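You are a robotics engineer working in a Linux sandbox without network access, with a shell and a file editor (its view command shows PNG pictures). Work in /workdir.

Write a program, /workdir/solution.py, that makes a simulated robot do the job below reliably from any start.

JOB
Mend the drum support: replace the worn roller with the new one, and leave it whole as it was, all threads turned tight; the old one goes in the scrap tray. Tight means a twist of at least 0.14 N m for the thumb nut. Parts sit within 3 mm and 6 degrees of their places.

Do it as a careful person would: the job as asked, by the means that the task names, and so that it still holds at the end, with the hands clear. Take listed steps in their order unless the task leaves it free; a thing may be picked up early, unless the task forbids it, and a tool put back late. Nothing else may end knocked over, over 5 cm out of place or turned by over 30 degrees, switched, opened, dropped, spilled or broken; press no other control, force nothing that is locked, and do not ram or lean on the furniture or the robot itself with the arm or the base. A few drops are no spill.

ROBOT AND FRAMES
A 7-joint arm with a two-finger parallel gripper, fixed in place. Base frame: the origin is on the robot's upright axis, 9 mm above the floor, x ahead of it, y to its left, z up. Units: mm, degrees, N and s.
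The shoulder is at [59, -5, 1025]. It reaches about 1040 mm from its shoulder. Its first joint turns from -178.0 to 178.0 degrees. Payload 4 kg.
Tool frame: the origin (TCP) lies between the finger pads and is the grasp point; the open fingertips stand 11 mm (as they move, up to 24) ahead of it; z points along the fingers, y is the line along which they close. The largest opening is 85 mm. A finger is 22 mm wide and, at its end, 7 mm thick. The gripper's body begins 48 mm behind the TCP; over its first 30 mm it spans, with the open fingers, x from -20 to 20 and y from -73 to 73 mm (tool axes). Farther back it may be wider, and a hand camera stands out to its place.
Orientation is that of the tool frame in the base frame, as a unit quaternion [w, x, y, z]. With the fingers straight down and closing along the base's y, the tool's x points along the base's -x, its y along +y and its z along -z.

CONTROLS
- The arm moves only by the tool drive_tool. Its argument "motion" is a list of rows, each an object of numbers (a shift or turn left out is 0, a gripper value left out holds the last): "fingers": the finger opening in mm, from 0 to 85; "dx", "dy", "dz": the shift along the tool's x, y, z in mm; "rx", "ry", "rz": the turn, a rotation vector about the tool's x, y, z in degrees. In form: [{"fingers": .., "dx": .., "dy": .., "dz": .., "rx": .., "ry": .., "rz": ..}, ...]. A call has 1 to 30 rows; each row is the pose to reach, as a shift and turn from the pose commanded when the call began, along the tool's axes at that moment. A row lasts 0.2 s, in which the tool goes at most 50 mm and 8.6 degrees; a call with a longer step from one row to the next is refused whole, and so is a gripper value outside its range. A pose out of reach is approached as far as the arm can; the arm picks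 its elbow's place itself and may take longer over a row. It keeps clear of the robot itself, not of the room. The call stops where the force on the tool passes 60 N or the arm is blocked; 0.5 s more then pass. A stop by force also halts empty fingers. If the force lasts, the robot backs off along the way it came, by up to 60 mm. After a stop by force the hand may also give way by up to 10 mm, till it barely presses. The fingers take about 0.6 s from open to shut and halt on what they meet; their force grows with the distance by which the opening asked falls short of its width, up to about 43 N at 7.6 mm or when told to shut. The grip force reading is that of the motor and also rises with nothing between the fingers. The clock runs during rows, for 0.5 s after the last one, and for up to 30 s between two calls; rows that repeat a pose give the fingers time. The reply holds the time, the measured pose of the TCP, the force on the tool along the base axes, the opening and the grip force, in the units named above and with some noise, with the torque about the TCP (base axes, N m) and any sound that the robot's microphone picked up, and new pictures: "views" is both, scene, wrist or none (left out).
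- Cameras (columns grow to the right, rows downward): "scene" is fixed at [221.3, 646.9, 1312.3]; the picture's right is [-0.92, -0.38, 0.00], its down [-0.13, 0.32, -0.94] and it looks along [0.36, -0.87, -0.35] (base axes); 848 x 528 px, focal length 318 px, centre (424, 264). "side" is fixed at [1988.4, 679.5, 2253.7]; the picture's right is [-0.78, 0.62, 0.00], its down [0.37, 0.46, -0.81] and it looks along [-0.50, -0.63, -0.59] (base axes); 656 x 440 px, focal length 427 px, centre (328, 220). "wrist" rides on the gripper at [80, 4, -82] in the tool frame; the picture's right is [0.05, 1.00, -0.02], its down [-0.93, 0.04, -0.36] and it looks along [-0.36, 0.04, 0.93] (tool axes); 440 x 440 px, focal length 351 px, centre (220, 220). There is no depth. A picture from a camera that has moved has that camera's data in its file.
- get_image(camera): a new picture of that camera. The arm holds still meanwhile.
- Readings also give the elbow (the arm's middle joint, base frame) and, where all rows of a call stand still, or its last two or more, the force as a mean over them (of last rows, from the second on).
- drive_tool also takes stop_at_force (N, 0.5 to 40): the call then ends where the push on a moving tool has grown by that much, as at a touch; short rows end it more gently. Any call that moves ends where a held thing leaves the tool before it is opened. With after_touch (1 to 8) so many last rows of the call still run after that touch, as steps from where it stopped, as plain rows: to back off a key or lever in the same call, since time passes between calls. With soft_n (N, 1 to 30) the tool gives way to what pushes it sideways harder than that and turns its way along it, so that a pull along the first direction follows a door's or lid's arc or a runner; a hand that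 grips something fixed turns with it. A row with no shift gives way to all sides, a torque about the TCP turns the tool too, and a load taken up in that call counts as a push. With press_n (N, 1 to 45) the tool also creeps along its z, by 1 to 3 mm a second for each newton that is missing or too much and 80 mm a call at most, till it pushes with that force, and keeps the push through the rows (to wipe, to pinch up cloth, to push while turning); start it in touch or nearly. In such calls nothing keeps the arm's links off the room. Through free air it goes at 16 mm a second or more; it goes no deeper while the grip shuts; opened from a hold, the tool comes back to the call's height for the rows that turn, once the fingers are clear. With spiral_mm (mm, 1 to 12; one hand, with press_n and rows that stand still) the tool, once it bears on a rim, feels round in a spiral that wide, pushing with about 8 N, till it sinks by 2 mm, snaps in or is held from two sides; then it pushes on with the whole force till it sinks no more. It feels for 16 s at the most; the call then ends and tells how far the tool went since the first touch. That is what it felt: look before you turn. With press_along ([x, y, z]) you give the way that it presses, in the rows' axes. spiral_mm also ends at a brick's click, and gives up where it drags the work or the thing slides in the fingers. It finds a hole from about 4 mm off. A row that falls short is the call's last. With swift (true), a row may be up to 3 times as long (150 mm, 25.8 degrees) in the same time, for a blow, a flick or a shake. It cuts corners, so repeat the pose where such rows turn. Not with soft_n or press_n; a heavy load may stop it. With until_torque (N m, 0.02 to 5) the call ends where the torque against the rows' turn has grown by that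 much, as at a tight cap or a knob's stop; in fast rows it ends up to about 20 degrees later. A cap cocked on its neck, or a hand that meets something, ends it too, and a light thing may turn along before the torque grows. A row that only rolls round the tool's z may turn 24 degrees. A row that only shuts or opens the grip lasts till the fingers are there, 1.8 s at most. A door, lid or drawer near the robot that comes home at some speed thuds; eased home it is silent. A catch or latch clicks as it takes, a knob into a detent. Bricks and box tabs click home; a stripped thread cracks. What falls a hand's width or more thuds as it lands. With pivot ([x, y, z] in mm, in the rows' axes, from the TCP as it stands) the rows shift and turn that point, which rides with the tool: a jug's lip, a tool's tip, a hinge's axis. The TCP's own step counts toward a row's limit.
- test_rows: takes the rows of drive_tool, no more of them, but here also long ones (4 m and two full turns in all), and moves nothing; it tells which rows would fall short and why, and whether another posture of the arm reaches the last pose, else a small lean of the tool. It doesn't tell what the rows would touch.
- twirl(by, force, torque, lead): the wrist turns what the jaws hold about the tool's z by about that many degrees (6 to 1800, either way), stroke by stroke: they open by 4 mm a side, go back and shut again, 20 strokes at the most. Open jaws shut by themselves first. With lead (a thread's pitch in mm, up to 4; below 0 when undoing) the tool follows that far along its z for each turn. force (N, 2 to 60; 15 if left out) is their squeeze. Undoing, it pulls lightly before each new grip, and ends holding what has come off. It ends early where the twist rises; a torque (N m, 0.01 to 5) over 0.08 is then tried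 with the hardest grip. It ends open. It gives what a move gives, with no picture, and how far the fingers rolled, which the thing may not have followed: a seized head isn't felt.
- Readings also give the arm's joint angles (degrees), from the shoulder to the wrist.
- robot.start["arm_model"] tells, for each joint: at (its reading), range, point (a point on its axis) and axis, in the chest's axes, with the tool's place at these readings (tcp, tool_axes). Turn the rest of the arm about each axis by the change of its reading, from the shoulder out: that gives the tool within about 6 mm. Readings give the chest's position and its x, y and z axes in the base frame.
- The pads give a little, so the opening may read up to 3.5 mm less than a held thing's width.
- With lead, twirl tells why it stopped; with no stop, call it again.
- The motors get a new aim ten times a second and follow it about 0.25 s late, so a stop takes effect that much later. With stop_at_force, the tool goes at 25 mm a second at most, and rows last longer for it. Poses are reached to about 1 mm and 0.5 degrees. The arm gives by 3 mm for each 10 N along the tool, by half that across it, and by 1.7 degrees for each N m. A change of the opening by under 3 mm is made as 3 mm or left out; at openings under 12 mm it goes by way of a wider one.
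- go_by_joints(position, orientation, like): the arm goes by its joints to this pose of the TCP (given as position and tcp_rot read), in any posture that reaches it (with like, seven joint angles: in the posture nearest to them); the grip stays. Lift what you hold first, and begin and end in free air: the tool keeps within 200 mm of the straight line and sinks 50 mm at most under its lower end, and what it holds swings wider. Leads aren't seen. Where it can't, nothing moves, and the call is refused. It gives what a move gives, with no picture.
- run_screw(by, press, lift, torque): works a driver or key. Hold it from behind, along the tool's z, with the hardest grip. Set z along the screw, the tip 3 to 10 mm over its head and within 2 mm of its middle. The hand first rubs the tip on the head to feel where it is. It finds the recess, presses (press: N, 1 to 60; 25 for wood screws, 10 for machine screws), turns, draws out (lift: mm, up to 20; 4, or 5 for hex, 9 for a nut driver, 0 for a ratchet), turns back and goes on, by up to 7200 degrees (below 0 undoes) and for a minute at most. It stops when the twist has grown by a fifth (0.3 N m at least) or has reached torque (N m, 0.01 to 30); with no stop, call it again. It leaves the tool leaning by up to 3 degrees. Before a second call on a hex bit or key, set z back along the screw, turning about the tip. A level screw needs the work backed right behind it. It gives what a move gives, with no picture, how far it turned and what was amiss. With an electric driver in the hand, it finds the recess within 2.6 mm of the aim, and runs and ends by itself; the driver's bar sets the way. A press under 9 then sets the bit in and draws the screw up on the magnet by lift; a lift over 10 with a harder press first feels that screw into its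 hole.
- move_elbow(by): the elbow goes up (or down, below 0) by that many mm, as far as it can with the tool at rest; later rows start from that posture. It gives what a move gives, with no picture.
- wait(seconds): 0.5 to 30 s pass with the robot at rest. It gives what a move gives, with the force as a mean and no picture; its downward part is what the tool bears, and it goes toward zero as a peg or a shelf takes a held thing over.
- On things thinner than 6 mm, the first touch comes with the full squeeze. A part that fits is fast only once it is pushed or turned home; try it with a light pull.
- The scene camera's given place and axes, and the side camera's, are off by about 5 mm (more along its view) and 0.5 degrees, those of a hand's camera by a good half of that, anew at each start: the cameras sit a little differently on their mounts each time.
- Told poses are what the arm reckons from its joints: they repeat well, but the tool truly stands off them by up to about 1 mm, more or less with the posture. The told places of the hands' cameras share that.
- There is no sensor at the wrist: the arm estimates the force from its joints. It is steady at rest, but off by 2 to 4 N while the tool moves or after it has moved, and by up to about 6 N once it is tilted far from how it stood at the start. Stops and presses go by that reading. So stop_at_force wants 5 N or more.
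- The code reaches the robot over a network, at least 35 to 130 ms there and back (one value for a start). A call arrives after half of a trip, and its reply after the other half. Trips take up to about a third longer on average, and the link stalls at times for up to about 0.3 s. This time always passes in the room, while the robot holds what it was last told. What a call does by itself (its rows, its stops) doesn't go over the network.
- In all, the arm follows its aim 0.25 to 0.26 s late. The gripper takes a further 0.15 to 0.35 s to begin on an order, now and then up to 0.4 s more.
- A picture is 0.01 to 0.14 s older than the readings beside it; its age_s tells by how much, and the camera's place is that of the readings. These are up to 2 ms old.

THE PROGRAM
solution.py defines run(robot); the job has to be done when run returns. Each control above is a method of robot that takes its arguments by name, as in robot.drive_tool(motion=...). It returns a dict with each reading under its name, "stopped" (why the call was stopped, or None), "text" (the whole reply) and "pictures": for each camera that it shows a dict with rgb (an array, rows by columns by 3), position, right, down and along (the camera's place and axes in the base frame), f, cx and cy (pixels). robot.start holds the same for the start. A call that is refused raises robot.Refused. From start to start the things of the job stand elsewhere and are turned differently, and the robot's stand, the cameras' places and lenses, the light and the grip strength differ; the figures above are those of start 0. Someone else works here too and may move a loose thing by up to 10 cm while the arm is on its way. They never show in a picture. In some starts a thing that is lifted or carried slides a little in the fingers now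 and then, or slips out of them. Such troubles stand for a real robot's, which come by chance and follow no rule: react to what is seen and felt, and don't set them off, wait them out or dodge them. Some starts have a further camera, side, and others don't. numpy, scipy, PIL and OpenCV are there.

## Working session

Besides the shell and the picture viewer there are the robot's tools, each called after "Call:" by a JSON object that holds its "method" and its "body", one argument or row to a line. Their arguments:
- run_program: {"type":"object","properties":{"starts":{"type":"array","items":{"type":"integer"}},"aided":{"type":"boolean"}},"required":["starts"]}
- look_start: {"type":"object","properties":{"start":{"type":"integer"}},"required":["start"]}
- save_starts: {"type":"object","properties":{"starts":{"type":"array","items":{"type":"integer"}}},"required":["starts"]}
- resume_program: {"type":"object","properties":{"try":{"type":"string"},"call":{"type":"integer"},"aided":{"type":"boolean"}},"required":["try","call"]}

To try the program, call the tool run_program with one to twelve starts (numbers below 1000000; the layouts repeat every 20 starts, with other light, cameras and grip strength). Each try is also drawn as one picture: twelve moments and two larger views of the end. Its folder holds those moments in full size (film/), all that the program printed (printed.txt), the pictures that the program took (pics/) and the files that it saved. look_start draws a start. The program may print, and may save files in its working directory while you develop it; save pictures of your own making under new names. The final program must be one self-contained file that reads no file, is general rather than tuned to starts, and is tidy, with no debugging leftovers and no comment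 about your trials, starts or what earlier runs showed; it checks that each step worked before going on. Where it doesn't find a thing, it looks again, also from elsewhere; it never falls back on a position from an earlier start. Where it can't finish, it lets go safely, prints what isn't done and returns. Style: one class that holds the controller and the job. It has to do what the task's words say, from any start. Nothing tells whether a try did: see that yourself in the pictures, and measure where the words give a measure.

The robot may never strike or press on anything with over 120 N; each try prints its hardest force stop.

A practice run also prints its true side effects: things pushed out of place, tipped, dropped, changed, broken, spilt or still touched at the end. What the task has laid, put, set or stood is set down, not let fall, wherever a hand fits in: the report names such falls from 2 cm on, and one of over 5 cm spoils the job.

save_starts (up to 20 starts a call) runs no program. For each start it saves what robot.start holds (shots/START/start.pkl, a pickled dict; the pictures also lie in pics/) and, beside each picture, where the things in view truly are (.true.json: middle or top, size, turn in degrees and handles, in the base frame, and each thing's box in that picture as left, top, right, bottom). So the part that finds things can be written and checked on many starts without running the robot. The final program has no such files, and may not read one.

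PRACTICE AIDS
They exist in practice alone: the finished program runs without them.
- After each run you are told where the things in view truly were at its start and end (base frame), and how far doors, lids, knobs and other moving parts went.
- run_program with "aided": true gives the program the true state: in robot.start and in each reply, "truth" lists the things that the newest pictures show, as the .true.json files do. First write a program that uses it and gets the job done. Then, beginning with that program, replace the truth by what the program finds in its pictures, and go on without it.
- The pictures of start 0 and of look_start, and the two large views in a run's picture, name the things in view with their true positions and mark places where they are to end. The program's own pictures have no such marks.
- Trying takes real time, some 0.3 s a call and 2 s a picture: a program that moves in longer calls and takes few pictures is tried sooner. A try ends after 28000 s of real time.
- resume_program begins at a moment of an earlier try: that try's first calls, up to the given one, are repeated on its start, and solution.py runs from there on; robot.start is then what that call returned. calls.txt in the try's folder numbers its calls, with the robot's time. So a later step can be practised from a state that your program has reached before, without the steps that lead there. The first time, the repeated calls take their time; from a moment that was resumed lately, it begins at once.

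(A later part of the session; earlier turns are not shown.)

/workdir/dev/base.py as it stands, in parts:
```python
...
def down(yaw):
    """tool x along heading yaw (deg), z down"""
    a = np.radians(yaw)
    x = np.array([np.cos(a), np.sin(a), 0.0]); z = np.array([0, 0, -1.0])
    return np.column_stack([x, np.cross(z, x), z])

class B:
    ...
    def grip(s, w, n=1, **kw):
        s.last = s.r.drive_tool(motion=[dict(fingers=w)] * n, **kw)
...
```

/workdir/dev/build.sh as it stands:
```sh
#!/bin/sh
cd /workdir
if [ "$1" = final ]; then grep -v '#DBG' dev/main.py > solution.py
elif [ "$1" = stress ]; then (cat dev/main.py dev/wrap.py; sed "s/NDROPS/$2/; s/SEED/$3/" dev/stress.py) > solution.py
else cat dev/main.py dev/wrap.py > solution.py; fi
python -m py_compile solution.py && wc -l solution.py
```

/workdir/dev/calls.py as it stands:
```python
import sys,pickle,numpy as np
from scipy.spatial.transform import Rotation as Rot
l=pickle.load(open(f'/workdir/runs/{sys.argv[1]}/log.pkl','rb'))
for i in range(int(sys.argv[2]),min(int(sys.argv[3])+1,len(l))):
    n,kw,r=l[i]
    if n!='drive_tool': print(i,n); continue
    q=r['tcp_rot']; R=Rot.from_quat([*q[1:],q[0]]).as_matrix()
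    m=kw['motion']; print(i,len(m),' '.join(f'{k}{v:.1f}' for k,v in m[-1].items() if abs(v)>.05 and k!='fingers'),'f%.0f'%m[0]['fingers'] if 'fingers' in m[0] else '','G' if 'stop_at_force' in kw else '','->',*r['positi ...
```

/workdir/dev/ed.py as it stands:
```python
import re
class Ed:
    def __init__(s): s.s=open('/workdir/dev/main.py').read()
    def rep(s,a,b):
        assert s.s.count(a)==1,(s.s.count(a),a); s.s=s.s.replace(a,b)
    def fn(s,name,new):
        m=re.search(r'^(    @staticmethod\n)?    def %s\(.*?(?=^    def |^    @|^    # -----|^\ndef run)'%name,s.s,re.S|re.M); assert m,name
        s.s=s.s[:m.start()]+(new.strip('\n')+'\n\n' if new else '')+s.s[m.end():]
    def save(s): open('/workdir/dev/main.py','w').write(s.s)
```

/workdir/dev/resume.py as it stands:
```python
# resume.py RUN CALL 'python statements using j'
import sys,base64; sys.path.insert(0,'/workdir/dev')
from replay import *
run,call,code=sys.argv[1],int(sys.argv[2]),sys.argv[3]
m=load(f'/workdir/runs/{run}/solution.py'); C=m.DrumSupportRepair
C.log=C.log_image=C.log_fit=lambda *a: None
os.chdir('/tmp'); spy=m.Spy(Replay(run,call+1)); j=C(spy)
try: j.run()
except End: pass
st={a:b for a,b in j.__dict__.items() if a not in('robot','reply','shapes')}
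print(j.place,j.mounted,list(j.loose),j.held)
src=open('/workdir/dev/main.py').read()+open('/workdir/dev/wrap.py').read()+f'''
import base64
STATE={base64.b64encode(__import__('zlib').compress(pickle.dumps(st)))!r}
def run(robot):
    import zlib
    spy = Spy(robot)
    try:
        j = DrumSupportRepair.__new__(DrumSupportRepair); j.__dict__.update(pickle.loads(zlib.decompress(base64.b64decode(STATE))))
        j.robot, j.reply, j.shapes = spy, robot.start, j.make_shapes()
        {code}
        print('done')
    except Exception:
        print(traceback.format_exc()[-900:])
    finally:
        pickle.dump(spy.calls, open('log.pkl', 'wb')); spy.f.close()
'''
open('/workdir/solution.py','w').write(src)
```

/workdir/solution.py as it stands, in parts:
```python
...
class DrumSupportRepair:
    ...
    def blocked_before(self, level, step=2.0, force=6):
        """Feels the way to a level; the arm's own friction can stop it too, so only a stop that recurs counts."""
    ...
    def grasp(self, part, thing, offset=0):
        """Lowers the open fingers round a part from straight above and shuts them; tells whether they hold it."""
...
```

Call:
{"method": "resume_program", "body": {
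  "try": "019_start16",
  "call": 200,
  "aided": true
}}

```text
start 16: the program ran to its end; ended at 328 s after 0 calls; force stops 0; side effects: none; picture: runs/021_start16/film.png
truly, at the start (base frame, mm): roller bracket middle [467.0, 229.0, 782.0], turned -49.0 degrees; new roller middle [242.0, 470.0, 756.0], turned 179.0 degrees; spacer middle [423.0, 280.0, 792.0], turned -49.0 degrees; new roller middle [512.0, 178.0, 773.0], turned -49.0 degrees; keeper bar middle [467.0, 229.0, 808.0], turned -49.0 degrees; thumb nut middle [423.0, 280.0, 814.0], turned -50.0 degrees; thumb nut middle [512.0, 178.0, 813.0], turned 107.0 degrees; worn roller middle [423.0, 280.0, 773.0], turned -49.0 degrees; scrap top [637.0, 120.0, 749.0], turned 161.0 degrees; dryer roller parts board middle [476.0, 276.0, 741.0], turned -47.0 degrees; drum support leaflet middle [670.0, 466.0, 870.0], turned -43.0 degrees; scrap tray middle [637.0, 120.0, 760.0], turned 161.0 degrees
truly, at the end (base frame, mm): roller bracket middle [468.0, 226.0, 782.0], turned -49.0 degrees; new roller middle [242.0, 470.0, 756.0], turned 179.0 degrees; spacer middle [424.0, 277.0, 792.0], turned -50.0 degrees; new roller middle [512.0, 174.0, 773.0], turned -50.0 degrees; keeper bar middle [468.0, 226.0, 808.0], turned -49.0 degrees; thumb nut middle [424.0, 278.0, 814.0], turned -50.0 degrees; thumb nut middle [549.0, 122.0, 759.0], turned -50.0 degrees; worn roller middle [424.0, 277.0, 773.0], turned -49.0 degrees; scrap top [648.0, 116.0, 749.0], turned 164.0 degrees; scrap tray middle [648.0, 116.0, 760.0], turned 164.0 degrees; dryer roller parts board middle [476.0, 276.0, 741.0], turned -47.0 degrees; drum support leaflet middle [670.0, 466.0, 870.0], turned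 -43.0 degrees
Traceback (most recent call last):
  File "solution.py", line 1452, in run
    j.pick_up(('nut', -1)); j.park()
    ~~~~~~~~~^^^^^^^^^^^^^
  File "solution.py", line 1032, in pick_up
    thing, grip = self.close_in(part, failed)
                  ~~~~~~~~~~~~~^^^^^^^^^^^^^^
  File "solution.py", line 974, in close_in
    last = self.loose[part]
           ~~~~~~~~~~^^^^^^
KeyError: ('nut', -1)
```

```bash
cd /workdir && python dev/resume.py 019_start16 200 "j.still_held(); j.pick_up(('nut', -1)); j.park()" > /dev/null; ls -la solution.py
```

```text
-rw-r--r-- 1 agent agent 286842 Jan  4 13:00 solution.py
```

Call:
{"method": "resume_program", "body": {
  "try": "019_start16",
  "call": 200,
  "aided": true
}}

```text
start 16: the program ran to its end; ended at 504 s after 111 calls; force stops 0; side effects: dr keeper is still touched; picture: runs/022_start16/film.png
truly, at the start (base frame, mm): roller bracket middle [467.0, 229.0, 782.0], turned -49.0 degrees; new roller middle [242.0, 470.0, 756.0], turned 179.0 degrees; spacer middle [423.0, 280.0, 792.0], turned -49.0 degrees; new roller middle [512.0, 178.0, 773.0], turned -49.0 degrees; keeper bar middle [467.0, 229.0, 808.0], turned -49.0 degrees; thumb nut middle [423.0, 280.0, 814.0], turned -50.0 degrees; thumb nut middle [512.0, 178.0, 813.0], turned 107.0 degrees; worn roller middle [423.0, 280.0, 773.0], turned -49.0 degrees; scrap top [637.0, 120.0, 749.0], turned 161.0 degrees; dryer roller parts board middle [476.0, 276.0, 741.0], turned -47.0 degrees; drum support leaflet middle [670.0, 466.0, 870.0], turned -43.0 degrees; scrap tray middle [637.0, 120.0, 760.0], turned 161.0 degrees
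truly, at the end (base frame, mm): roller bracket middle [468.0, 226.0, 782.0], turned -49.0 degrees; new roller middle [242.0, 470.0, 756.0], turned 179.0 degrees; spacer middle [424.0, 278.0, 792.0], turned -49.0 degrees; new roller middle [512.0, 174.0, 773.0], turned -50.0 degrees; spacer middle [512.0, 175.0, 792.0], turned -49.0 degrees; keeper bar middle [467.0, 226.0, 808.0], turned -49.0 degrees; thumb nut middle [424.0, 278.0, 814.0], turned -50.0 degrees; thumb nut middle [549.0, 122.0, 759.0], turned -50.0 degrees; worn roller middle [424.0, 277.0, 773.0], turned -49.0 degrees; scrap top [648.0, 116.0, 749.0], turned 164.0 degrees; scrap tray middle [648.0, 116.0, 760.0], turned 164.0 degrees; dryer roller parts board middle [476.0, 276.0, 741.0], turned -47.0 degrees; drum support leaflet middle [670.0, 466.0, 870.0], turned -43.0 degrees
Traceback (most recent call last):
  File "solution.py", line 1452, in run
    j.still_held(); j.pick_up(('nut', -1)); j.park()
                    ~~~~~~~~~^^^^^^^^^^^^^
  File "solution.py", line 1047, in pick_up
    raise RuntimeError(f'the {part[0]} could not be picked up')
RuntimeError: the nut could not be picked up
```

```bash
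cd /workdir && grep -v -e candidate -e ' spot ' -e tint runs/022_start16/log.txt | cut -c1-170 | head -24; python dev/calls.py 022_start16 1 30 | cut -c1-120
```

```text
9 t341  pick ('nut', -1) 90 [546.58 120.14 745.04] 0.00 221.20 [0. 0.] 0.83
11 t345   stop at 6.36 [-2.7, 0.1, 4.2]
12 t347  blocked 6.26
18 t354  pick ('nut', -1) 90 [546.65 120.18 745.04] 0.00 220.89 [0. 0.] 0.84
20 t359   stop at 6.46 [-1.4, 0.4, 5.1]
21 t360  blocked 6.16
27 t368  pick ('nut', -1) 90 [546.77 120.14 745.04] 0.00 221.39 [0. 0.] 0.86
29 t373   stop at 6.56 [-2.4, 0.1, 2.6]
30 t374  blocked 6.46
36 t382  pick ('nut', -1) 90 [546.58 120.13 745.04] 0.00 221.01 [0. 0.] 0.85
38 t387   stop at 6.06 [-2.5, -0.1, 2.6]
39 t388  blocked 5.86
45 t397  pick ('nut', -1) 90 [546.53 120.06 745.04] 0.00 221.25 [0. 0.] 0.77
47 t401   stop at 6.36 [-0.7, 0.0, 3.3]
48 t403  blocked 5.86
54 t412  pick ('nut', -1) 90 [546.59 120.13 745.04] 0.00 221.39 [0. 0.] 0.77
56 t416   stop at 6.46 [-1.3, 0.1, 2.0]
57 t418  blocked 6.46
63 t426  pick ('nut', -1) 90 [546.65 120.28 745.04] 0.00 221.53 [0. 0.] 0.80
65 t431   stop at 5.96 [-0.7, 2.8, 3.7]
66 t432  blocked 5.86
72 t441  pick ('nut', -1) 90 [546.6  120.03 745.04] 0.00 221.07 [0. 0.] 0.83
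74 t446   stop at 6.36 [-1.0, 0.7, 3.4]
75 t447  blocked 6.16
1 2 dx10.4 dy38.6 dz-0.1 ry-0.2 rz-10.0 f85  -> 520.0 146.6 880.4 y-79.8 ln 0.0 -0.2 F -1.5 1.0 2.1 T -0.06 w 85.2 
2 4 rz-95.1   -> 520.1 146.3 880.7 y15.5 ln 0.2 0.0 F -0.7 0.4 2.8 T -0.15 w 85.2 
3 1    -> 519.8 146.4 880.7 y15.4 ln 0.2 0.1 F -0.5 -0.3 2.4 T -0.15 w 85.2 
4 2 dx-17.1 dy49.6 rz-12.5 f85  -> 515.8 93.8 880.1 y27.9 ln 0.2 0.1 F -1.7 1.2 3.0 T -0.09 w 85.2 
5 1 rz-13.3   -> 516.8 94.6 880.4 y41.3 ln 0.2 0.1 F -0.9 0.9 3.8 T 0.0 w 85.2 
6 1    -> 516.6 94.7 880.2 y41.1 ln 0.1 0.0 F -0.8 0.9 3.9 T 0.01 w 85.2 
7 2 dx40.2 dy-0.1 rz0.7 f40  -> 546.4 120.5 879.9 y40.6 ln 0.1 0.1 F -2.4 -1.7 3.1 T -0.11 w 40.4 
8 1 dz27.0   -> 546.8 120.4 853.5 y40.6 ln 0.1 0.0 F -2.3 -0.8 1.9 T -0.18 w 40.4 
9 1    -> 546.6 120.3 853.6 y40.6 ln 0.1 0.0 F -2.1 -0.8 2.1 T -0.17 w 40.4 
10 1 dx0.3 dy0.2 rz-0.5   -> 547.3 120.4 853.3 y41.1 ln 0.1 0.0 F -1.0 -0.7 2.4 T -0.15 w 40.4 
11 16 dz76.5  G -> 547.0 120.9 782.9 y41.1 ln 0.0 0.3 F -2.7 0.1 4.2 T -0.18 w 40.4 stopped in r
12 4 dz6.4 rx-0.2 ry-0.2  G -> 547.3 120.9 782.8 y41.1 ln -0.1 0.2 F -2.6 -1.0 3.2 T -0.2 w 40.4 stopped in r
13 3 dx0.1 dy-0.4 dz-97.2 rx-0.2 ry-0.1   -> 546.7 121.4 880.3 y41.1 ln 0.2 -0.2 F -2.6 1.8 1.2 T -0.09 w 40.4 
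14 2 dx-41.0 dy0.2 rz-0.1 f85  -> 516.4 94.5 880.6 y41.2 ln -0.1 -0.4 F 0.3 1.5 1.8 T -0.11 w 85.2 
15 1    -> 516.4 94.5 880.4 y41.2 ln -0.1 -0.4 F 0.3 1.5 1.8 T -0.11 w 85.2 
16 1 dx39.8 dy-0.1 rz1.1 f40  -> 545.9 120.5 879.6 y39.7 ln 0.1 -0.3 F -2.6 0.4 2.2 T -0.05 w 40.8 
17 1 dz27.0   -> 546.5 120.5 852.4 y39.7 ln 0.1 -0.3 F -2.9 1.5 2.6 T -0.06 w 40.8 
18 1    -> 546.3 120.3 852.6 y39.7 ln 0.1 -0.3 F -2.9 1.5 2.6 T -0.07 w 40.8 
19 1 dx0.3 dy0.1 rz-0.8   -> 546.4 120.3 852.8 y40.7 ln 0.1 -0.3 F -2.5 1.5 2.4 T -0.08 w 40.8 
20 16 dz76.5  G -> 546.5 119.7 783.0 y40.7 ln 0.1 -0.2 F -1.4 0.4 5.1 T -0.22 w 40.8 stopped in r
21 4 dz6.5 rx0.2 ry0.1  G -> 546.8 119.8 782.7 y40.9 ln 0.1 0.0 F -1.8 0.7 3.4 T -0.23 w 40.8 stopped in r
22 3 dx0.2 dy0.1 dz-97.3 ry-0.1   -> 546.6 120.1 880.6 y40.7 ln 0.1 -0.6 F -2.7 0.2 1.0 T -0.14 w 40.8 
23 1 dx-39.9 dy-0.4 f85  -> 515.7 94.2 879.7 y40.9 ln -0.1 -0.1 F 0.7 0.9 1.1 T -0.15 w 85.2 
24 1    -> 515.6 94.3 879.6 y40.9 ln -0.1 -0.1 F 0.7 0.9 1.1 T -0.15 w 85.2 
25 1 dx39.8 dy0.1 rz-0.6 f40  -> 546.3 121.2 880.1 y41.4 ln 0.0 -0.4 F -1.6 -0.5 1.5 T -0.14 w 40.4 
26 1 dz27.0   -> 546.8 121.2 853.2 y41.4 ln 0.0 -0.4 F -0.5 -1.0 0.9 T -0.03 w 40.4 
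27 1    -> 546.5 120.8 853.2 y41.4 ln 0.0 -0.4 F 0.2 -0.7 1.0 T -0.02 w 40.4 
28 1 dx0.2 rz0.1   -> 546.5 120.9 853.2 y41.4 ln 0.0 -0.4 F 0.3 -0.7 1.0 T -0.02 w 40.4 
29 16 dz76.5  G -> 546.7 120.0 783.1 y41.4 ln -0.0 -0.3 F -2.4 0.1 2.6 T -0.06 w 40.4 stopped in r
30 4 dz6.6 rx0.2 ry0.2  G -> 546.9 120.1 783.0 y41.5 ln 0.1 -0.1 F -1.7 -0.4 1.5 T -0.07 w 40.4 stopped in r
```

```bash
cd /workdir && cat > /tmp/e1.py <<'E'
import sys; sys.path.insert(0,'/workdir/dev')
from ed import Ed
e=Ed()
e.rep("def grasp(self, part, thing, offset=0):","def grasp(self, part, thing, offset=(0, 0, 0), shallow=False):")
e.rep("if self.blocked_before(level, step=5) and self.place[2] > level + 2:","if self.blocked_before(level, step=5) and self.place[2] > level + (7 - offset[2] if shallow else 2):")
e.rep("if self.grasp(part, thing, grip.offset):","if self.grasp(part, thing, grip.offset, shallow=len(failed) > 1):")
e.save()
E
python /tmp/e1.py; python dev/resume.py 019_start16 200 "j.still_held(); j.pick_up(('nut', -1)); j.park()" > /dev/null; ls -la solution.py
```

```text
-rw-r--r-- 1 agent agent 286922 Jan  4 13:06 solution.py
```

Call:
{"method": "resume_program", "body": {
  "try": "019_start16",
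  "call": 200,
  "aided": true
}}

```text
start 16: the program ran to its end; ended at 532 s after 141 calls; force stops 0; side effects: none; picture: runs/023_start16/film.png
truly, at the start (base frame, mm): roller bracket middle [467.0, 229.0, 782.0], turned -49.0 degrees; new roller middle [242.0, 470.0, 756.0], turned 179.0 degrees; spacer middle [423.0, 280.0, 792.0], turned -49.0 degrees; new roller middle [512.0, 178.0, 773.0], turned -49.0 degrees; keeper bar middle [467.0, 229.0, 808.0], turned -49.0 degrees; thumb nut middle [423.0, 280.0, 814.0], turned -50.0 degrees; thumb nut middle [512.0, 178.0, 813.0], turned 107.0 degrees; worn roller middle [423.0, 280.0, 773.0], turned -49.0 degrees; scrap top [637.0, 120.0, 749.0], turned 161.0 degrees; dryer roller parts board middle [476.0, 276.0, 741.0], turned -47.0 degrees; drum support leaflet middle [670.0, 466.0, 870.0], turned -43.0 degrees; scrap tray middle [637.0, 120.0, 760.0], turned 161.0 degrees
truly, at the end (base frame, mm): roller bracket middle [468.0, 226.0, 782.0], turned -49.0 degrees; new roller middle [242.0, 470.0, 756.0], turned 179.0 degrees; spacer middle [424.0, 277.0, 792.0], turned -49.0 degrees; new roller middle [512.0, 174.0, 773.0], turned -50.0 degrees; spacer middle [512.0, 174.0, 792.0], turned -49.0 degrees; keeper bar middle [467.0, 226.0, 808.0], turned -49.0 degrees; thumb nut middle [424.0, 278.0, 814.0], turned -50.0 degrees; thumb nut middle [611.0, 22.0, 753.0], turned 55.0 degrees; worn roller middle [424.0, 277.0, 773.0], turned -49.0 degrees; scrap top [650.0, 120.0, 749.0], turned 161.0 degrees; scrap tray middle [650.0, 120.0, 760.0], turned 161.0 degrees; dryer roller parts board middle [476.0, 276.0, 741.0], turned -47.0 degrees; drum support leaflet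 middle [670.0, 466.0, 870.0], turned -43.0 degrees
done
```

```bash
cd /workdir && cat > /tmp/e1.py <<'E'
import sys; sys.path.insert(0,'/workdir/dev')
from ed import Ed
e=Ed()
e.rep("""        except (RuntimeError, self.robot.Refused) as trouble:
            print(f"Stopped""","""        except Exception as trouble:
            print(f"Stopped""")
e.rep("""        except (RuntimeError, self.robot.Refused) as trouble:
            print(f'The hand""","""        except Exception as trouble:
            print(f'The hand""")
e.rep('''        """Lowers the open fingers round a part from straight above and shuts them; tells whether they hold it."""
''','''        """Lowers the open fingers round a part from straight above and shuts them; tells whether they hold it.

        `shallow` makes do with a grip by the fingertips where the hand cannot get all the way down.
        """
''')
e.save()
E
python /tmp/e1.py; sh dev/build.sh; awk 'length>120 && !/#DBG/' dev/main.py
```

```text
1445 solution.py
```

Call:
{"method": "run_program", "body": {
  "starts": [17,18,19,23,42,62,63,64,65,66,67,68],
  "aided": true
}}

```text
start 17: the program ran to its end; ended at 999 s after 619 calls; force stops 0; side effects: none; picture: runs/024_start17/film.png
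truly, at the start (base frame, mm): roller bracket middle [522.0, 249.0, 778.0], turned -61.0 degrees; new roller middle [339.0, 481.0, 752.0], turned -57.0 degrees; spacer middle [490.0, 308.0, 787.0], turned -61.0 degrees; new roller middle [555.0, 190.0, 769.0], turned -61.0 degrees; spacer middle [555.0, 190.0, 787.0], turned -61.0 degrees; keeper bar middle [522.0, 249.0, 804.0], turned -61.0 degrees; thumb nut middle [490.0, 308.0, 808.0], turned -61.0 degrees; thumb nut middle [555.0, 190.0, 811.0], turned -73.0 degrees; worn roller middle [490.0, 308.0, 769.0], turned -61.0 degrees; scrap top [699.0, 79.0, 745.0], turned -69.0 degrees; scrap tray middle [699.0, 79.0, 756.0], turned -69.0 degrees
truly, at the end (base frame, mm): roller bracket middle [519.0, 251.0, 778.0], turned -61.0 degrees; new roller middle [486.0, 310.0, 769.0], turned -59.0 degrees; spacer middle [486.0, 310.0, 787.0], turned -98.0 degrees; new roller middle [551.0, 193.0, 769.0], turned -61.0 degrees; spacer middle [551.0, 193.0, 787.0], turned -61.0 degrees; keeper bar middle [519.0, 251.0, 804.0], turned -61.0 degrees; thumb nut middle [486.0, 310.0, 808.0], turned 146.0 degrees; thumb nut middle [551.0, 192.0, 808.0], turned 140.0 degrees; worn roller middle [699.0, 81.0, 756.0], turned -69.0 degrees; scrap top [699.0, 80.0, 745.0], turned -70.0 degrees; scrap tray middle [699.0, 80.0, 756.0], turned -70.0 degrees; dryer roller parts board middle [505.0, 249.0, 737.0], turned -42.0 degrees; drum support leaflet middle [661.0, 453.0, 865.0], turned -44.0 degrees
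The roller is replaced, both nuts are tight and the worn roller is in the tray.

start 18: the program ran to its end; ended at 791 s after 505 calls; force stops 0; side effects: none; picture: runs/024_start18/film.png
truly, at the start (base frame, mm): roller bracket middle [522.0, 223.0, 789.0], turned -58.0 degrees; new roller middle [346.0, 486.0, 763.0], turned -81.0 degrees; new roller middle [558.0, 166.0, 781.0], turned -58.0 degrees; keeper bar middle [522.0, 223.0, 815.0], turned -58.0 degrees; thumb nut middle [486.0, 279.0, 820.0], turned -40.0 degrees; thumb nut middle [558.0, 166.0, 819.0], turned -58.0 degrees; worn roller middle [486.0, 279.0, 781.0], turned -58.0 degrees; scrap top [715.0, 92.0, 757.0], turned 173.0 degrees
truly, at the end (base frame, mm): roller bracket middle [517.0, 218.0, 789.0], turned -57.0 degrees; new roller middle [480.0, 273.0, 781.0], turned -18.0 degrees; new roller middle [553.0, 162.0, 781.0], turned -57.0 degrees; spacer middle [553.0, 162.0, 799.0], turned -57.0 degrees; keeper bar middle [518.0, 217.0, 815.0], turned -57.0 degrees; thumb nut middle [480.0, 273.0, 819.0], turned -115.0 degrees; thumb nut middle [553.0, 162.0, 819.0], turned -177.0 degrees; worn roller middle [714.0, 93.0, 767.0], turned -97.0 degrees; scrap top [715.0, 92.0, 757.0], turned 173.0 degrees; scrap tray middle [715.0, 92.0, 767.0], turned 173.0 degrees; dryer roller parts board middle [539.0, 260.0, 749.0], turned -51.0 degrees; drum support leaflet middle [732.0, 418.0, 877.0], turned -54.0 degrees
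The roller is replaced, both nuts are tight and the worn roller is in the tray.

start 19: the program ran to its end; ended at 946 s after 546 calls; force stops 0; side effects: none; picture: runs/024_start19/film.png
truly, at the start (base frame, mm): roller bracket middle [638.0, 96.0, 773.0], turned -42.0 degrees; new roller middle [423.0, 218.0, 747.0], turned -165.0 degrees; spacer middle [587.0, 143.0, 783.0], turned -42.0 degrees; new roller middle [689.0, 50.0, 764.0], turned -42.0 degrees; keeper bar middle [638.0, 96.0, 800.0], turned -42.0 degrees; thumb nut middle [587.0, 143.0, 805.0], turned -42.0 degrees; thumb nut middle [689.0, 50.0, 806.0], turned 2.0 degrees; worn roller middle [587.0, 143.0, 764.0], turned -42.0 degrees; scrap top [789.0, -52.0, 740.0], turned -139.0 degrees; dryer roller parts board middle [604.0, 112.0, 732.0], turned -50.0 degrees
truly, at the end (base frame, mm): roller bracket middle [639.0, 98.0, 773.0], turned -42.0 degrees; new roller middle [588.0, 145.0, 764.0], turned -56.0 degrees; new roller middle [691.0, 52.0, 764.0], turned -42.0 degrees; keeper bar middle [640.0, 98.0, 800.0], turned -41.0 degrees; thumb nut middle [587.0, 144.0, 805.0], turned -122.0 degrees; thumb nut middle [691.0, 52.0, 805.0], turned -8.0 degrees; worn roller middle [787.0, -52.0, 751.0], turned -48.0 degrees; scrap top [788.0, -52.0, 740.0], turned -139.0 degrees; scrap tray middle [788.0, -52.0, 750.0], turned -139.0 degrees; dryer roller parts board middle [603.0, 112.0, 732.0], turned -50.0 degrees; drum support leaflet middle [798.0, 281.0, 860.0], turned -56.0 degrees
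The roller is replaced, both nuts are tight and the worn roller is in the tray.

start 23: the program ran to its end; ended at 747 s after 480 calls; force stops 0; side effects: none; picture: runs/024_start23/film.png
truly, at the start (base frame, mm): roller bracket middle [546.0, 248.0, 782.0], turned -68.0 degrees; new roller middle [379.0, 376.0, 757.0], turned -12.0 degrees; spacer middle [522.0, 309.0, 791.0], turned -68.0 degrees; new roller middle [570.0, 188.0, 774.0], turned -68.0 degrees; spacer middle [570.0, 188.0, 791.0], turned -68.0 degrees; keeper bar middle [546.0, 248.0, 807.0], turned -68.0 degrees; thumb nut middle [522.0, 309.0, 812.0], turned 65.0 degrees; thumb nut middle [570.0, 188.0, 812.0], turned -110.0 degrees; worn roller middle [522.0, 309.0, 774.0], turned -68.0 degrees; scrap top [752.0, 76.0, 751.0], turned -34.0 degrees; dryer roller parts board middle [577.0, 243.0, 743.0], turned -51.0 degrees; scrap tray middle [752.0, 76.0, 760.0], turned -34.0 degrees
truly, at the end (base frame, mm): roller bracket middle [543.0, 246.0, 782.0], turned -69.0 degrees; new roller middle [520.0, 307.0, 774.0], turned 53.0 degrees; spacer middle [520.0, 307.0, 791.0], turned -86.0 degrees; new roller middle [566.0, 186.0, 774.0], turned -69.0 degrees; spacer middle [566.0, 186.0, 791.0], turned -69.0 degrees; keeper bar middle [543.0, 247.0, 807.0], turned -69.0 degrees; thumb nut middle [520.0, 307.0, 811.0], turned 63.0 degrees; thumb nut middle [566.0, 186.0, 811.0], turned -67.0 degrees; worn roller middle [753.0, 77.0, 761.0], turned -34.0 degrees; scrap top [753.0, 76.0, 751.0], turned -34.0 degrees; scrap tray middle [753.0, 76.0, 760.0], turned -34.0 degrees; dryer roller parts board middle [577.0, 243.0, 743.0], turned -51.0 degrees;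 drum support leaflet middle [775.0, 443.0, 871.0], turned -61.0 degrees
The roller is replaced, both nuts are tight and the worn roller is in the tray.

start 42: the program ran to its end; ended at 824 s after 517 calls; force stops 0; side effects: none; picture: runs/024_start42/film.png
truly, at the start (base frame, mm): roller bracket middle [617.0, 173.0, 789.0], turned -36.0 degrees; new roller middle [404.0, 448.0, 763.0], turned 60.0 degrees; spacer middle [563.0, 212.0, 798.0], turned -36.0 degrees; new roller middle [671.0, 135.0, 780.0], turned -36.0 degrees; spacer middle [671.0, 135.0, 798.0], turned -36.0 degrees; keeper bar middle [617.0, 173.0, 814.0], turned -36.0 degrees; thumb nut middle [563.0, 212.0, 820.0], turned 69.0 degrees; thumb nut middle [671.0, 135.0, 820.0], turned 158.0 degrees; worn roller middle [563.0, 212.0, 780.0], turned -36.0 degrees; scrap top [808.0, 73.0, 757.0], turned -105.0 degrees; small orange t-shirt middle [336.0, 743.0, 775.0], its own corners (two of the hem, then the upper outer ends) [[321.0, 713.0, 753.0], [345.0, 726.0, 746.0], [438.0, 722.0, 745.0], [248.0, 796.0, 746.0]], the middle of its top edge [356.0, 786.0, 746.0], 21% lying open
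truly, at the end (base frame, mm): roller bracket middle [616.0, 171.0, 789.0], turned -35.0 degrees; new roller middle [562.0, 209.0, 780.0], turned 160.0 degrees; spacer middle [562.0, 209.0, 798.0], turned -40.0 degrees; new roller middle [670.0, 134.0, 780.0], turned -35.0 degrees; spacer middle [670.0, 134.0, 798.0], turned -35.0 degrees; keeper bar middle [616.0, 171.0, 814.0], turned -35.0 degrees; thumb nut middle [562.0, 209.0, 818.0], turned 63.0 degrees; thumb nut middle [670.0, 134.0, 818.0], turned 139.0 degrees; worn roller middle [804.0, 73.0, 767.0], turned -105.0 degrees; scrap top [807.0, 74.0, 757.0], turned -105.0 degrees; scrap tray middle [807.0, 74.0, 766.0], turned -105.0 degrees; dryer roller parts board middle [623.0, 218.0, 748.0], turned -46.0 degrees; drum support leaflet middle [779.0, 408.0, 877.0], turned -46.0 degrees
The roller is replaced, both nuts are tight and the worn roller is in the tray.

start 62: the program ran to its end; ended at 801 s after 472 calls; force stops 0; side effects: none; picture: runs/024_start62/film.png
truly, at the start (base frame, mm): roller bracket middle [617.0, 173.0, 789.0], turned -36.0 degrees; new roller middle [404.0, 448.0, 763.0], turned 60.0 degrees; new roller middle [671.0, 135.0, 780.0], turned -36.0 degrees; spacer middle [671.0, 135.0, 798.0], turned -36.0 degrees; keeper bar middle [617.0, 173.0, 814.0], turned -36.0 degrees; thumb nut middle [563.0, 212.0, 820.0], turned 69.0 degrees; thumb nut middle [671.0, 135.0, 820.0], turned 158.0 degrees; worn roller middle [563.0, 212.0, 780.0], turned -36.0 degrees; scrap top [808.0, 73.0, 757.0], turned -105.0 degrees; dryer roller parts board middle [623.0, 218.0, 748.0], turned -46.0 degrees; drum support leaflet middle [779.0, 408.0, 877.0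], turned -46.0 degrees
truly, at the end (base frame, mm): roller bracket middle [617.0, 175.0, 789.0], turned -36.0 degrees; new roller middle [563.0, 213.0, 780.0], turned 159.0 degrees; new roller middle [670.0, 136.0, 780.0], turned -36.0 degrees; spacer middle [670.0, 136.0, 798.0], turned -36.0 degrees; keeper bar middle [617.0, 174.0, 814.0], turned -36.0 degrees; thumb nut middle [563.0, 213.0, 818.0], turned 59.0 degrees; thumb nut middle [670.0, 136.0, 818.0], turned 143.0 degrees; worn roller middle [806.0, 73.0, 767.0], turned -105.0 degrees; scrap top [807.0, 73.0, 757.0], turned -105.0 degrees; scrap tray middle [807.0, 73.0, 766.0], turned -105.0 degrees; dryer roller parts board middle [623.0, 218.0, 748.0], turned -46.0 degrees; drum support leaflet middle [779.0, 408.0, 877.0], turned -46.0 degrees
The roller is replaced, both nuts are tight and the worn roller is in the tray.

start 63: the program ran to its end; ended at 833 s after 514 calls; force stops 0; side effects: none; picture: runs/024_start63/film.png
truly, at the start (base frame, mm): roller bracket middle [546.0, 249.0, 782.0], turned -68.0 degrees; new roller middle [379.0, 376.0, 757.0], turned -12.0 degrees; spacer middle [522.0, 309.0, 791.0], turned -68.0 degrees; new roller middle [570.0, 188.0, 774.0], turned -68.0 degrees; spacer middle [570.0, 188.0, 791.0], turned -68.0 degrees; keeper bar middle [546.0, 249.0, 807.0], turned -68.0 degrees; thumb nut middle [522.0, 309.0, 812.0], turned 65.0 degrees; thumb nut middle [570.0, 188.0, 812.0], turned -110.0 degrees; worn roller middle [522.0, 309.0, 774.0], turned -68.0 degrees; scrap top [752.0, 76.0, 751.0], turned -34.0 degrees; dryer roller parts board middle [577.0, 243.0, 743.0], turned -51.0 degrees; scrap tray middle [752.0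, 76.0, 760.0], turned -34.0 degrees
truly, at the end (base frame, mm): roller bracket middle [547.0, 249.0, 782.0], turned -69.0 degrees; new roller middle [524.0, 310.0, 774.0], turned 54.0 degrees; new roller middle [571.0, 189.0, 774.0], turned -69.0 degrees; spacer middle [571.0, 189.0, 791.0], turned -69.0 degrees; keeper bar middle [548.0, 250.0, 807.0], turned -69.0 degrees; thumb nut middle [524.0, 310.0, 811.0], turned 101.0 degrees; thumb nut middle [571.0, 189.0, 811.0], turned -52.0 degrees; worn roller middle [753.0, 77.0, 761.0], turned -33.0 degrees; scrap top [753.0, 77.0, 751.0], turned -34.0 degrees; scrap tray middle [753.0, 77.0, 760.0], turned -34.0 degrees; dryer roller parts board middle [577.0, 244.0, 743.0], turned -51.0 degrees; drum support leaflet middle [775.0, 444.0, 871.0], turned -61.0 degrees
The roller is replaced, both nuts are tight and the worn roller is in the tray.

start 64: the program ran to its end; ended at 1013 s after 637 calls; force stops 0; side effects: none; picture: runs/024_start64/film.png
truly, at the start (base frame, mm): roller bracket middle [527.0, 234.0, 785.0], turned -46.0 degrees; new roller middle [356.0, 345.0, 758.0], turned -96.0 degrees; spacer middle [478.0, 284.0, 795.0], turned -46.0 degrees; new roller middle [575.0, 184.0, 776.0], turned -46.0 degrees; spacer middle [575.0, 184.0, 795.0], turned -46.0 degrees; keeper bar middle [527.0, 234.0, 812.0], turned -46.0 degrees; thumb nut middle [478.0, 284.0, 817.0], turned 61.0 degrees; thumb nut middle [575.0, 184.0, 817.0], turned -46.0 degrees; worn roller middle [478.0, 284.0, 776.0], turned -46.0 degrees; scrap top [774.0, 85.0, 751.0], turned 159.0 degrees
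truly, at the end (base frame, mm): roller bracket middle [528.0, 227.0, 785.0], turned -44.0 degrees; new roller middle [478.0, 276.0, 776.0], turned -5.0 degrees; spacer middle [478.0, 276.0, 795.0], turned -29.0 degrees; new roller middle [577.0, 179.0, 776.0], turned -45.0 degrees; spacer middle [577.0, 179.0, 795.0], turned -45.0 degrees; keeper bar middle [528.0, 228.0, 812.0], turned -44.0 degrees; thumb nut middle [478.0, 276.0, 817.0], turned -132.0 degrees; thumb nut middle [577.0, 179.0, 817.0], turned 111.0 degrees; worn roller middle [774.0, 85.0, 762.0], turned -111.0 degrees; scrap top [774.0, 85.0, 751.0], turned 159.0 degrees; scrap tray middle [774.0, 85.0, 761.0], turned 159.0 degrees; dryer roller parts board middle [585.0, 231.0, 743.0], turned -40.0 degrees; drum support leaflet middle [736.0, 437.0, 872.0], turned -44.0 degrees
The roller is replaced, both nuts are tight and the worn roller is in the tray.

start 65: the program ran to its end; ended at 919 s after 599 calls; force stops 0; side effects: none; picture: runs/024_start65/film.png
truly, at the start (base frame, mm): roller bracket middle [479.0, -133.0, 781.0], turned -85.0 degrees; new roller middle [545.0, 42.0, 754.0], turned -168.0 degrees; new roller middle [485.0, -201.0, 772.0], turned -85.0 degrees; keeper bar middle [479.0, -133.0, 807.0], turned -85.0 degrees; thumb nut middle [474.0, -64.0, 812.0], turned -85.0 degrees; thumb nut middle [485.0, -201.0, 812.0], turned -85.0 degrees; worn roller middle [474.0, -64.0, 772.0], turned -85.0 degrees; scrap top [517.0, -341.0, 747.0], turned -2.0 degrees; dryer roller parts board middle [488.0, -200.0, 739.0], turned -87.0 degrees; drum support leaflet middle [761.0, -158.0, 868.0], turned -84.0 degrees
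truly, at the end (base frame, mm): roller bracket middle [477.0, -138.0, 781.0], turned -84.0 degrees; new roller middle [470.0, -70.0, 772.0], turned 140.0 degrees; new roller middle [484.0, -206.0, 772.0], turned -84.0 degrees; keeper bar middle [477.0, -138.0, 807.0], turned -84.0 degrees; thumb nut middle [470.0, -69.0, 812.0], turned 170.0 degrees; thumb nut middle [484.0, -207.0, 812.0], turned 170.0 degrees; worn roller middle [516.0, -342.0, 758.0], turned 87.0 degrees; scrap top [517.0, -341.0, 747.0], turned -2.0 degrees; scrap tray middle [517.0, -341.0, 756.0], turned -2.0 degrees; dryer roller parts board middle [488.0, -200.0, 739.0], turned -87.0 degrees; drum support leaflet middle [761.0, -158.0, 868.0], turned -84.0 degrees
The roller is replaced, both nuts are tight and the worn roller is in the tray.

start 66: the program ran to its end; ended at 823 s after 493 calls; force stops 0; side effects: none; picture: runs/024_start66/film.png
truly, at the start (base frame, mm): roller bracket middle [472.0, 406.0, 774.0], turned -51.0 degrees; new roller middle [320.0, 533.0, 749.0], turned 142.0 degrees; spacer middle [430.0, 458.0, 783.0], turned -51.0 degrees; new roller middle [513.0, 355.0, 766.0], turned -51.0 degrees; keeper bar middle [472.0, 406.0, 800.0], turned -51.0 degrees; thumb nut middle [430.0, 458.0, 806.0], turned 145.0 degrees; thumb nut middle [513.0, 355.0, 806.0], turned 149.0 degrees; worn roller middle [430.0, 458.0, 766.0], turned -51.0 degrees; scrap top [676.0, 175.0, 742.0], turned -164.0 degrees
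truly, at the end (base frame, mm): roller bracket middle [472.0, 403.0, 774.0], turned -51.0 degrees; new roller middle [430.0, 454.0, 766.0], turned -149.0 degrees; new roller middle [514.0, 352.0, 766.0], turned -51.0 degrees; spacer middle [514.0, 352.0, 783.0], turned -51.0 degrees; keeper bar middle [473.0, 404.0, 800.0], turned -51.0 degrees; thumb nut middle [431.0, 455.0, 804.0], turned -121.0 degrees; thumb nut middle [514.0, 352.0, 804.0], turned -149.0 degrees; worn roller middle [678.0, 178.0, 752.0], turned -74.0 degrees; scrap top [677.0, 176.0, 742.0], turned -164.0 degrees; scrap tray middle [677.0, 176.0, 752.0], turned -164.0 degrees; dryer roller parts board middle [502.0, 346.0, 734.0], turned -46.0 degrees; drum support leaflet middle [695.0, 512.0, 862.0], turned -45.0 degrees
The roller is replaced, both nuts are tight and the worn roller is in the tray.

start 67: the program ran to its end; ended at 915 s after 597 calls; force stops 0; side effects: none; picture: runs/024_start67/film.png
truly, at the start (base frame, mm): roller bracket middle [546.0, 117.0, 787.0], turned -42.0 degrees; new roller middle [486.0, 367.0, 760.0], turned 31.0 degrees; spacer middle [494.0, 164.0, 797.0], turned -42.0 degrees; new roller middle [598.0, 70.0, 778.0], turned -42.0 degrees; spacer middle [598.0, 70.0, 797.0], turned -42.0 degrees; keeper bar middle [546.0, 117.0, 814.0], turned -42.0 degrees; thumb nut middle [494.0, 164.0, 820.0], turned 15.0 degrees; thumb nut middle [598.0, 70.0, 819.0], turned 55.0 degrees; worn roller middle [494.0, 164.0, 778.0], turned -42.0 degrees; scrap top [783.0, -18.0, 754.0], turned 117.0 degrees; dryer roller parts board middle [600.0, 150.0, 745.0], turned -44.0 degrees
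truly, at the end (base frame, mm): roller bracket middle [550.0, 119.0, 787.0], turned -42.0 degrees; new roller middle [498.0, 165.0, 778.0], turned -94.0 degrees; spacer middle [498.0, 165.0, 797.0], turned -23.0 degrees; new roller middle [602.0, 72.0, 778.0], turned -42.0 degrees; spacer middle [602.0, 72.0, 797.0], turned -42.0 degrees; keeper bar middle [550.0, 118.0, 814.0], turned -41.0 degrees; thumb nut middle [498.0, 165.0, 819.0], turned -98.0 degrees; thumb nut middle [602.0, 72.0, 819.0], turned -95.0 degrees; worn roller middle [784.0, -18.0, 765.0], turned -63.0 degrees; scrap top [783.0, -18.0, 754.0], turned 117.0 degrees; scrap tray middle [783.0, -18.0, 764.0], turned 117.0 degrees; dryer roller parts board middle [600.0, 150.0, 745.0], turned -44.0 degrees; drum support leaflet middle [814.0, 345.0, 874.0], turned -54.0 degrees
The roller is replaced, both nuts are tight and the worn roller is in the tray.

start 68: the program ran to its end; ended at 713 s after 456 calls; force stops 0; side effects: none; picture: runs/024_start68/film.png
truly, at the start (base frame, mm): roller bracket middle [516.0, 260.0, 789.0], turned -42.0 degrees; new roller middle [379.0, 473.0, 763.0], turned 18.0 degrees; spacer middle [466.0, 304.0, 798.0], turned -42.0 degrees; new roller middle [566.0, 215.0, 780.0], turned -42.0 degrees; spacer middle [566.0, 215.0, 798.0], turned -42.0 degrees; keeper bar middle [516.0, 260.0, 814.0], turned -42.0 degrees; thumb nut middle [466.0, 304.0, 819.0], turned -42.0 degrees; thumb nut middle [566.0, 215.0, 819.0], turned -42.0 degrees; worn roller middle [466.0, 304.0, 780.0], turned -42.0 degrees; scrap top [729.0, 165.0, 756.0], turned 102.0 degrees; dryer roller parts board middle [591.0, 232.0, 748.0], turned -44.0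 degrees
truly, at the end (base frame, mm): roller bracket middle [516.0, 259.0, 789.0], turned -42.0 degrees; new roller middle [466.0, 303.0, 780.0], turned 96.0 degrees; spacer middle [467.0, 303.0, 798.0], turned -39.0 degrees; new roller middle [566.0, 215.0, 780.0], turned -42.0 degrees; spacer middle [566.0, 215.0, 798.0], turned -42.0 degrees; keeper bar middle [517.0, 259.0, 814.0], turned -42.0 degrees; thumb nut middle [467.0, 303.0, 819.0], turned -19.0 degrees; thumb nut middle [566.0, 215.0, 819.0], turned -42.0 degrees; worn roller middle [728.0, 166.0, 767.0], turned -78.0 degrees; scrap top [729.0, 165.0, 756.0], turned 102.0 degrees; scrap tray middle [729.0, 165.0, 766.0], turned 102.0 degrees; dryer roller parts board middle [592.0, 233.0, 748.0], turned -44.0 degrees; drum support leaflet middle [782.0, 431.0, 877.0], turned -52.0 degrees
The roller is replaced, both nuts are tight and the worn roller is in the tray.
```

```bash
cd /workdir; python dev/drops.py 024 4 | cut -c1-260; for r in runs/024_*; do echo $r $(awk '/STEP tighten the first/{f=1} f&&/ twist /{printf "%s ", $NF} f&&/STEP/{printf "| "}' $r/log.txt); done; cat dev/twist.py | head -30
```

```text
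== 024_start17 The roller is replaced, both nuts are tight and th
   235 !! stopped in row 6: the held thing left the -> 245:pick 0 s0.97 true t0 z0 (-293,-151)
== 024_start18 The roller is replaced, both nuts are tight and th
== 024_start19 The roller is replaced, both nuts are tight and th
== 024_start23 The roller is replaced, both nuts are tight and th
== 024_start42 The roller is replaced, both nuts are tight and th
== 024_start62 The roller is replaced, both nuts are tight and th
== 024_start63 The roller is replaced, both nuts are tight and th
== 024_start64 The roller is replaced, both nuts are tight and th
   284 !! stopped in row 2: the held thing left the -> 295:pick 0 s0.97 true t0 z0 (-230,11); 316:pick 0 s0.93 true t0 z0 (-232,12); 324 !! stopped in row 3: the held thing left the tool; the c; 331:pick 0 s0.91 true t0 z0 (-232,14)
   324 !! stopped in row 3: the held thing left the -> 331:pick 0 s0.91 true t0 z0 (-232,14); 344:on  s1.00 true t0 z39 (-64,-4)
== 024_start65 The roller is replaced, both nuts are tight and th
== 024_start66 The roller is replaced, both nuts are tight and th
== 024_start67 The roller is replaced, both nuts are tight and th
   217 !! stopped in row 7: the held thing left the -> 222:on  s1.00 true t0 z18 (-67,0)
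== 024_start68 The roller is replaced, both nuts are tight and th
runs/024_start17 | 0.04 0.04 0.11 0.21 0.35 | 0.05 0.19 0.17 |
runs/024_start18 | 0.02 0.03 0.24 0.25 | 0.03 0.02 0.22 0.06 0.37 |
runs/024_start19 | 0.00 0.02 0.37 0.17 | 0.01 0.00 0.32 0.06 0.34 |
runs/024_start23 | 0.02 0.01 0.25 0.43 | 0.02 0.03 0.24 0.43 |
runs/024_start42 | 0.03 -0.05 0.29 0.16 0.23 | 0.31 0.24 |
runs/024_start62 | 0.36 0.20 | 0.37 0.12 0.11 0.23 |
runs/024_start63 | 0.34 0.23 | 0.22 0.05 0.04 0.17 0.17 |
runs/024_start64 | 0.03 0.02 0.01 0.02 0.01 0.09 0.02 0.03 0.01 -0.02 0.35 0.27 | 0.23 0.30 |
runs/024_start65 | 0.01 0.03 0.03 0.45 0.23 | 0.02 0.00 0.34 0.15 0.22 |
runs/024_start66 | 0.09 0.18 0.31 | 0.17 0.35 |
runs/024_start67 | 0.02 0.01 0.01 0.03 0.14 0.46 0.18 | 0.01 0.01 0.30 0.04 0.42 |
runs/024_start68 | 0.30 0.20 | 0.06 0.34 0.20 |
import sys,pickle,numpy as np
for run in sys.argv[1:]:
  l=pickle.load(open(f'/workdir/runs/{run}/log.pkl','rb')); out=run
  for line in open(f'/workdir/runs/{run}/log.txt'):
    w=line.split()
    if 'STEP tighten' in line: out+='\n  '
    if len(w)>2 and (w[2]=='twist' or w[2]=='turned' and 20<float(w[5])<319):
        i=int(w[0]); pos=np.array(l[i][2]['position'])
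        k=next((k for k in range(i,len(l)) if l[k][2]['pictures']),None); y=''
        if k and l[k][2].get('truth'):
            T=l[k][2]['truth']; N=[t for t in T if t['name']=='thumb nut' and np.hypot(*(t['centre'][:2]-pos[:2]))<5]; B=[t for t in T if t['name']=='roller bracket']
            if N and B: y='y%d b%d'%((N[0]['yaw']-B[0]['yaw']+180)%360-180,B[0]['yaw'])
        out+=(' [%s (%.2f) %s]'%(w[3],l[i-1][2]['wrist_torque'][2],y) if w[2]=='twist' else ' <%s %s>'%(w[5],y))
  print(out)
```

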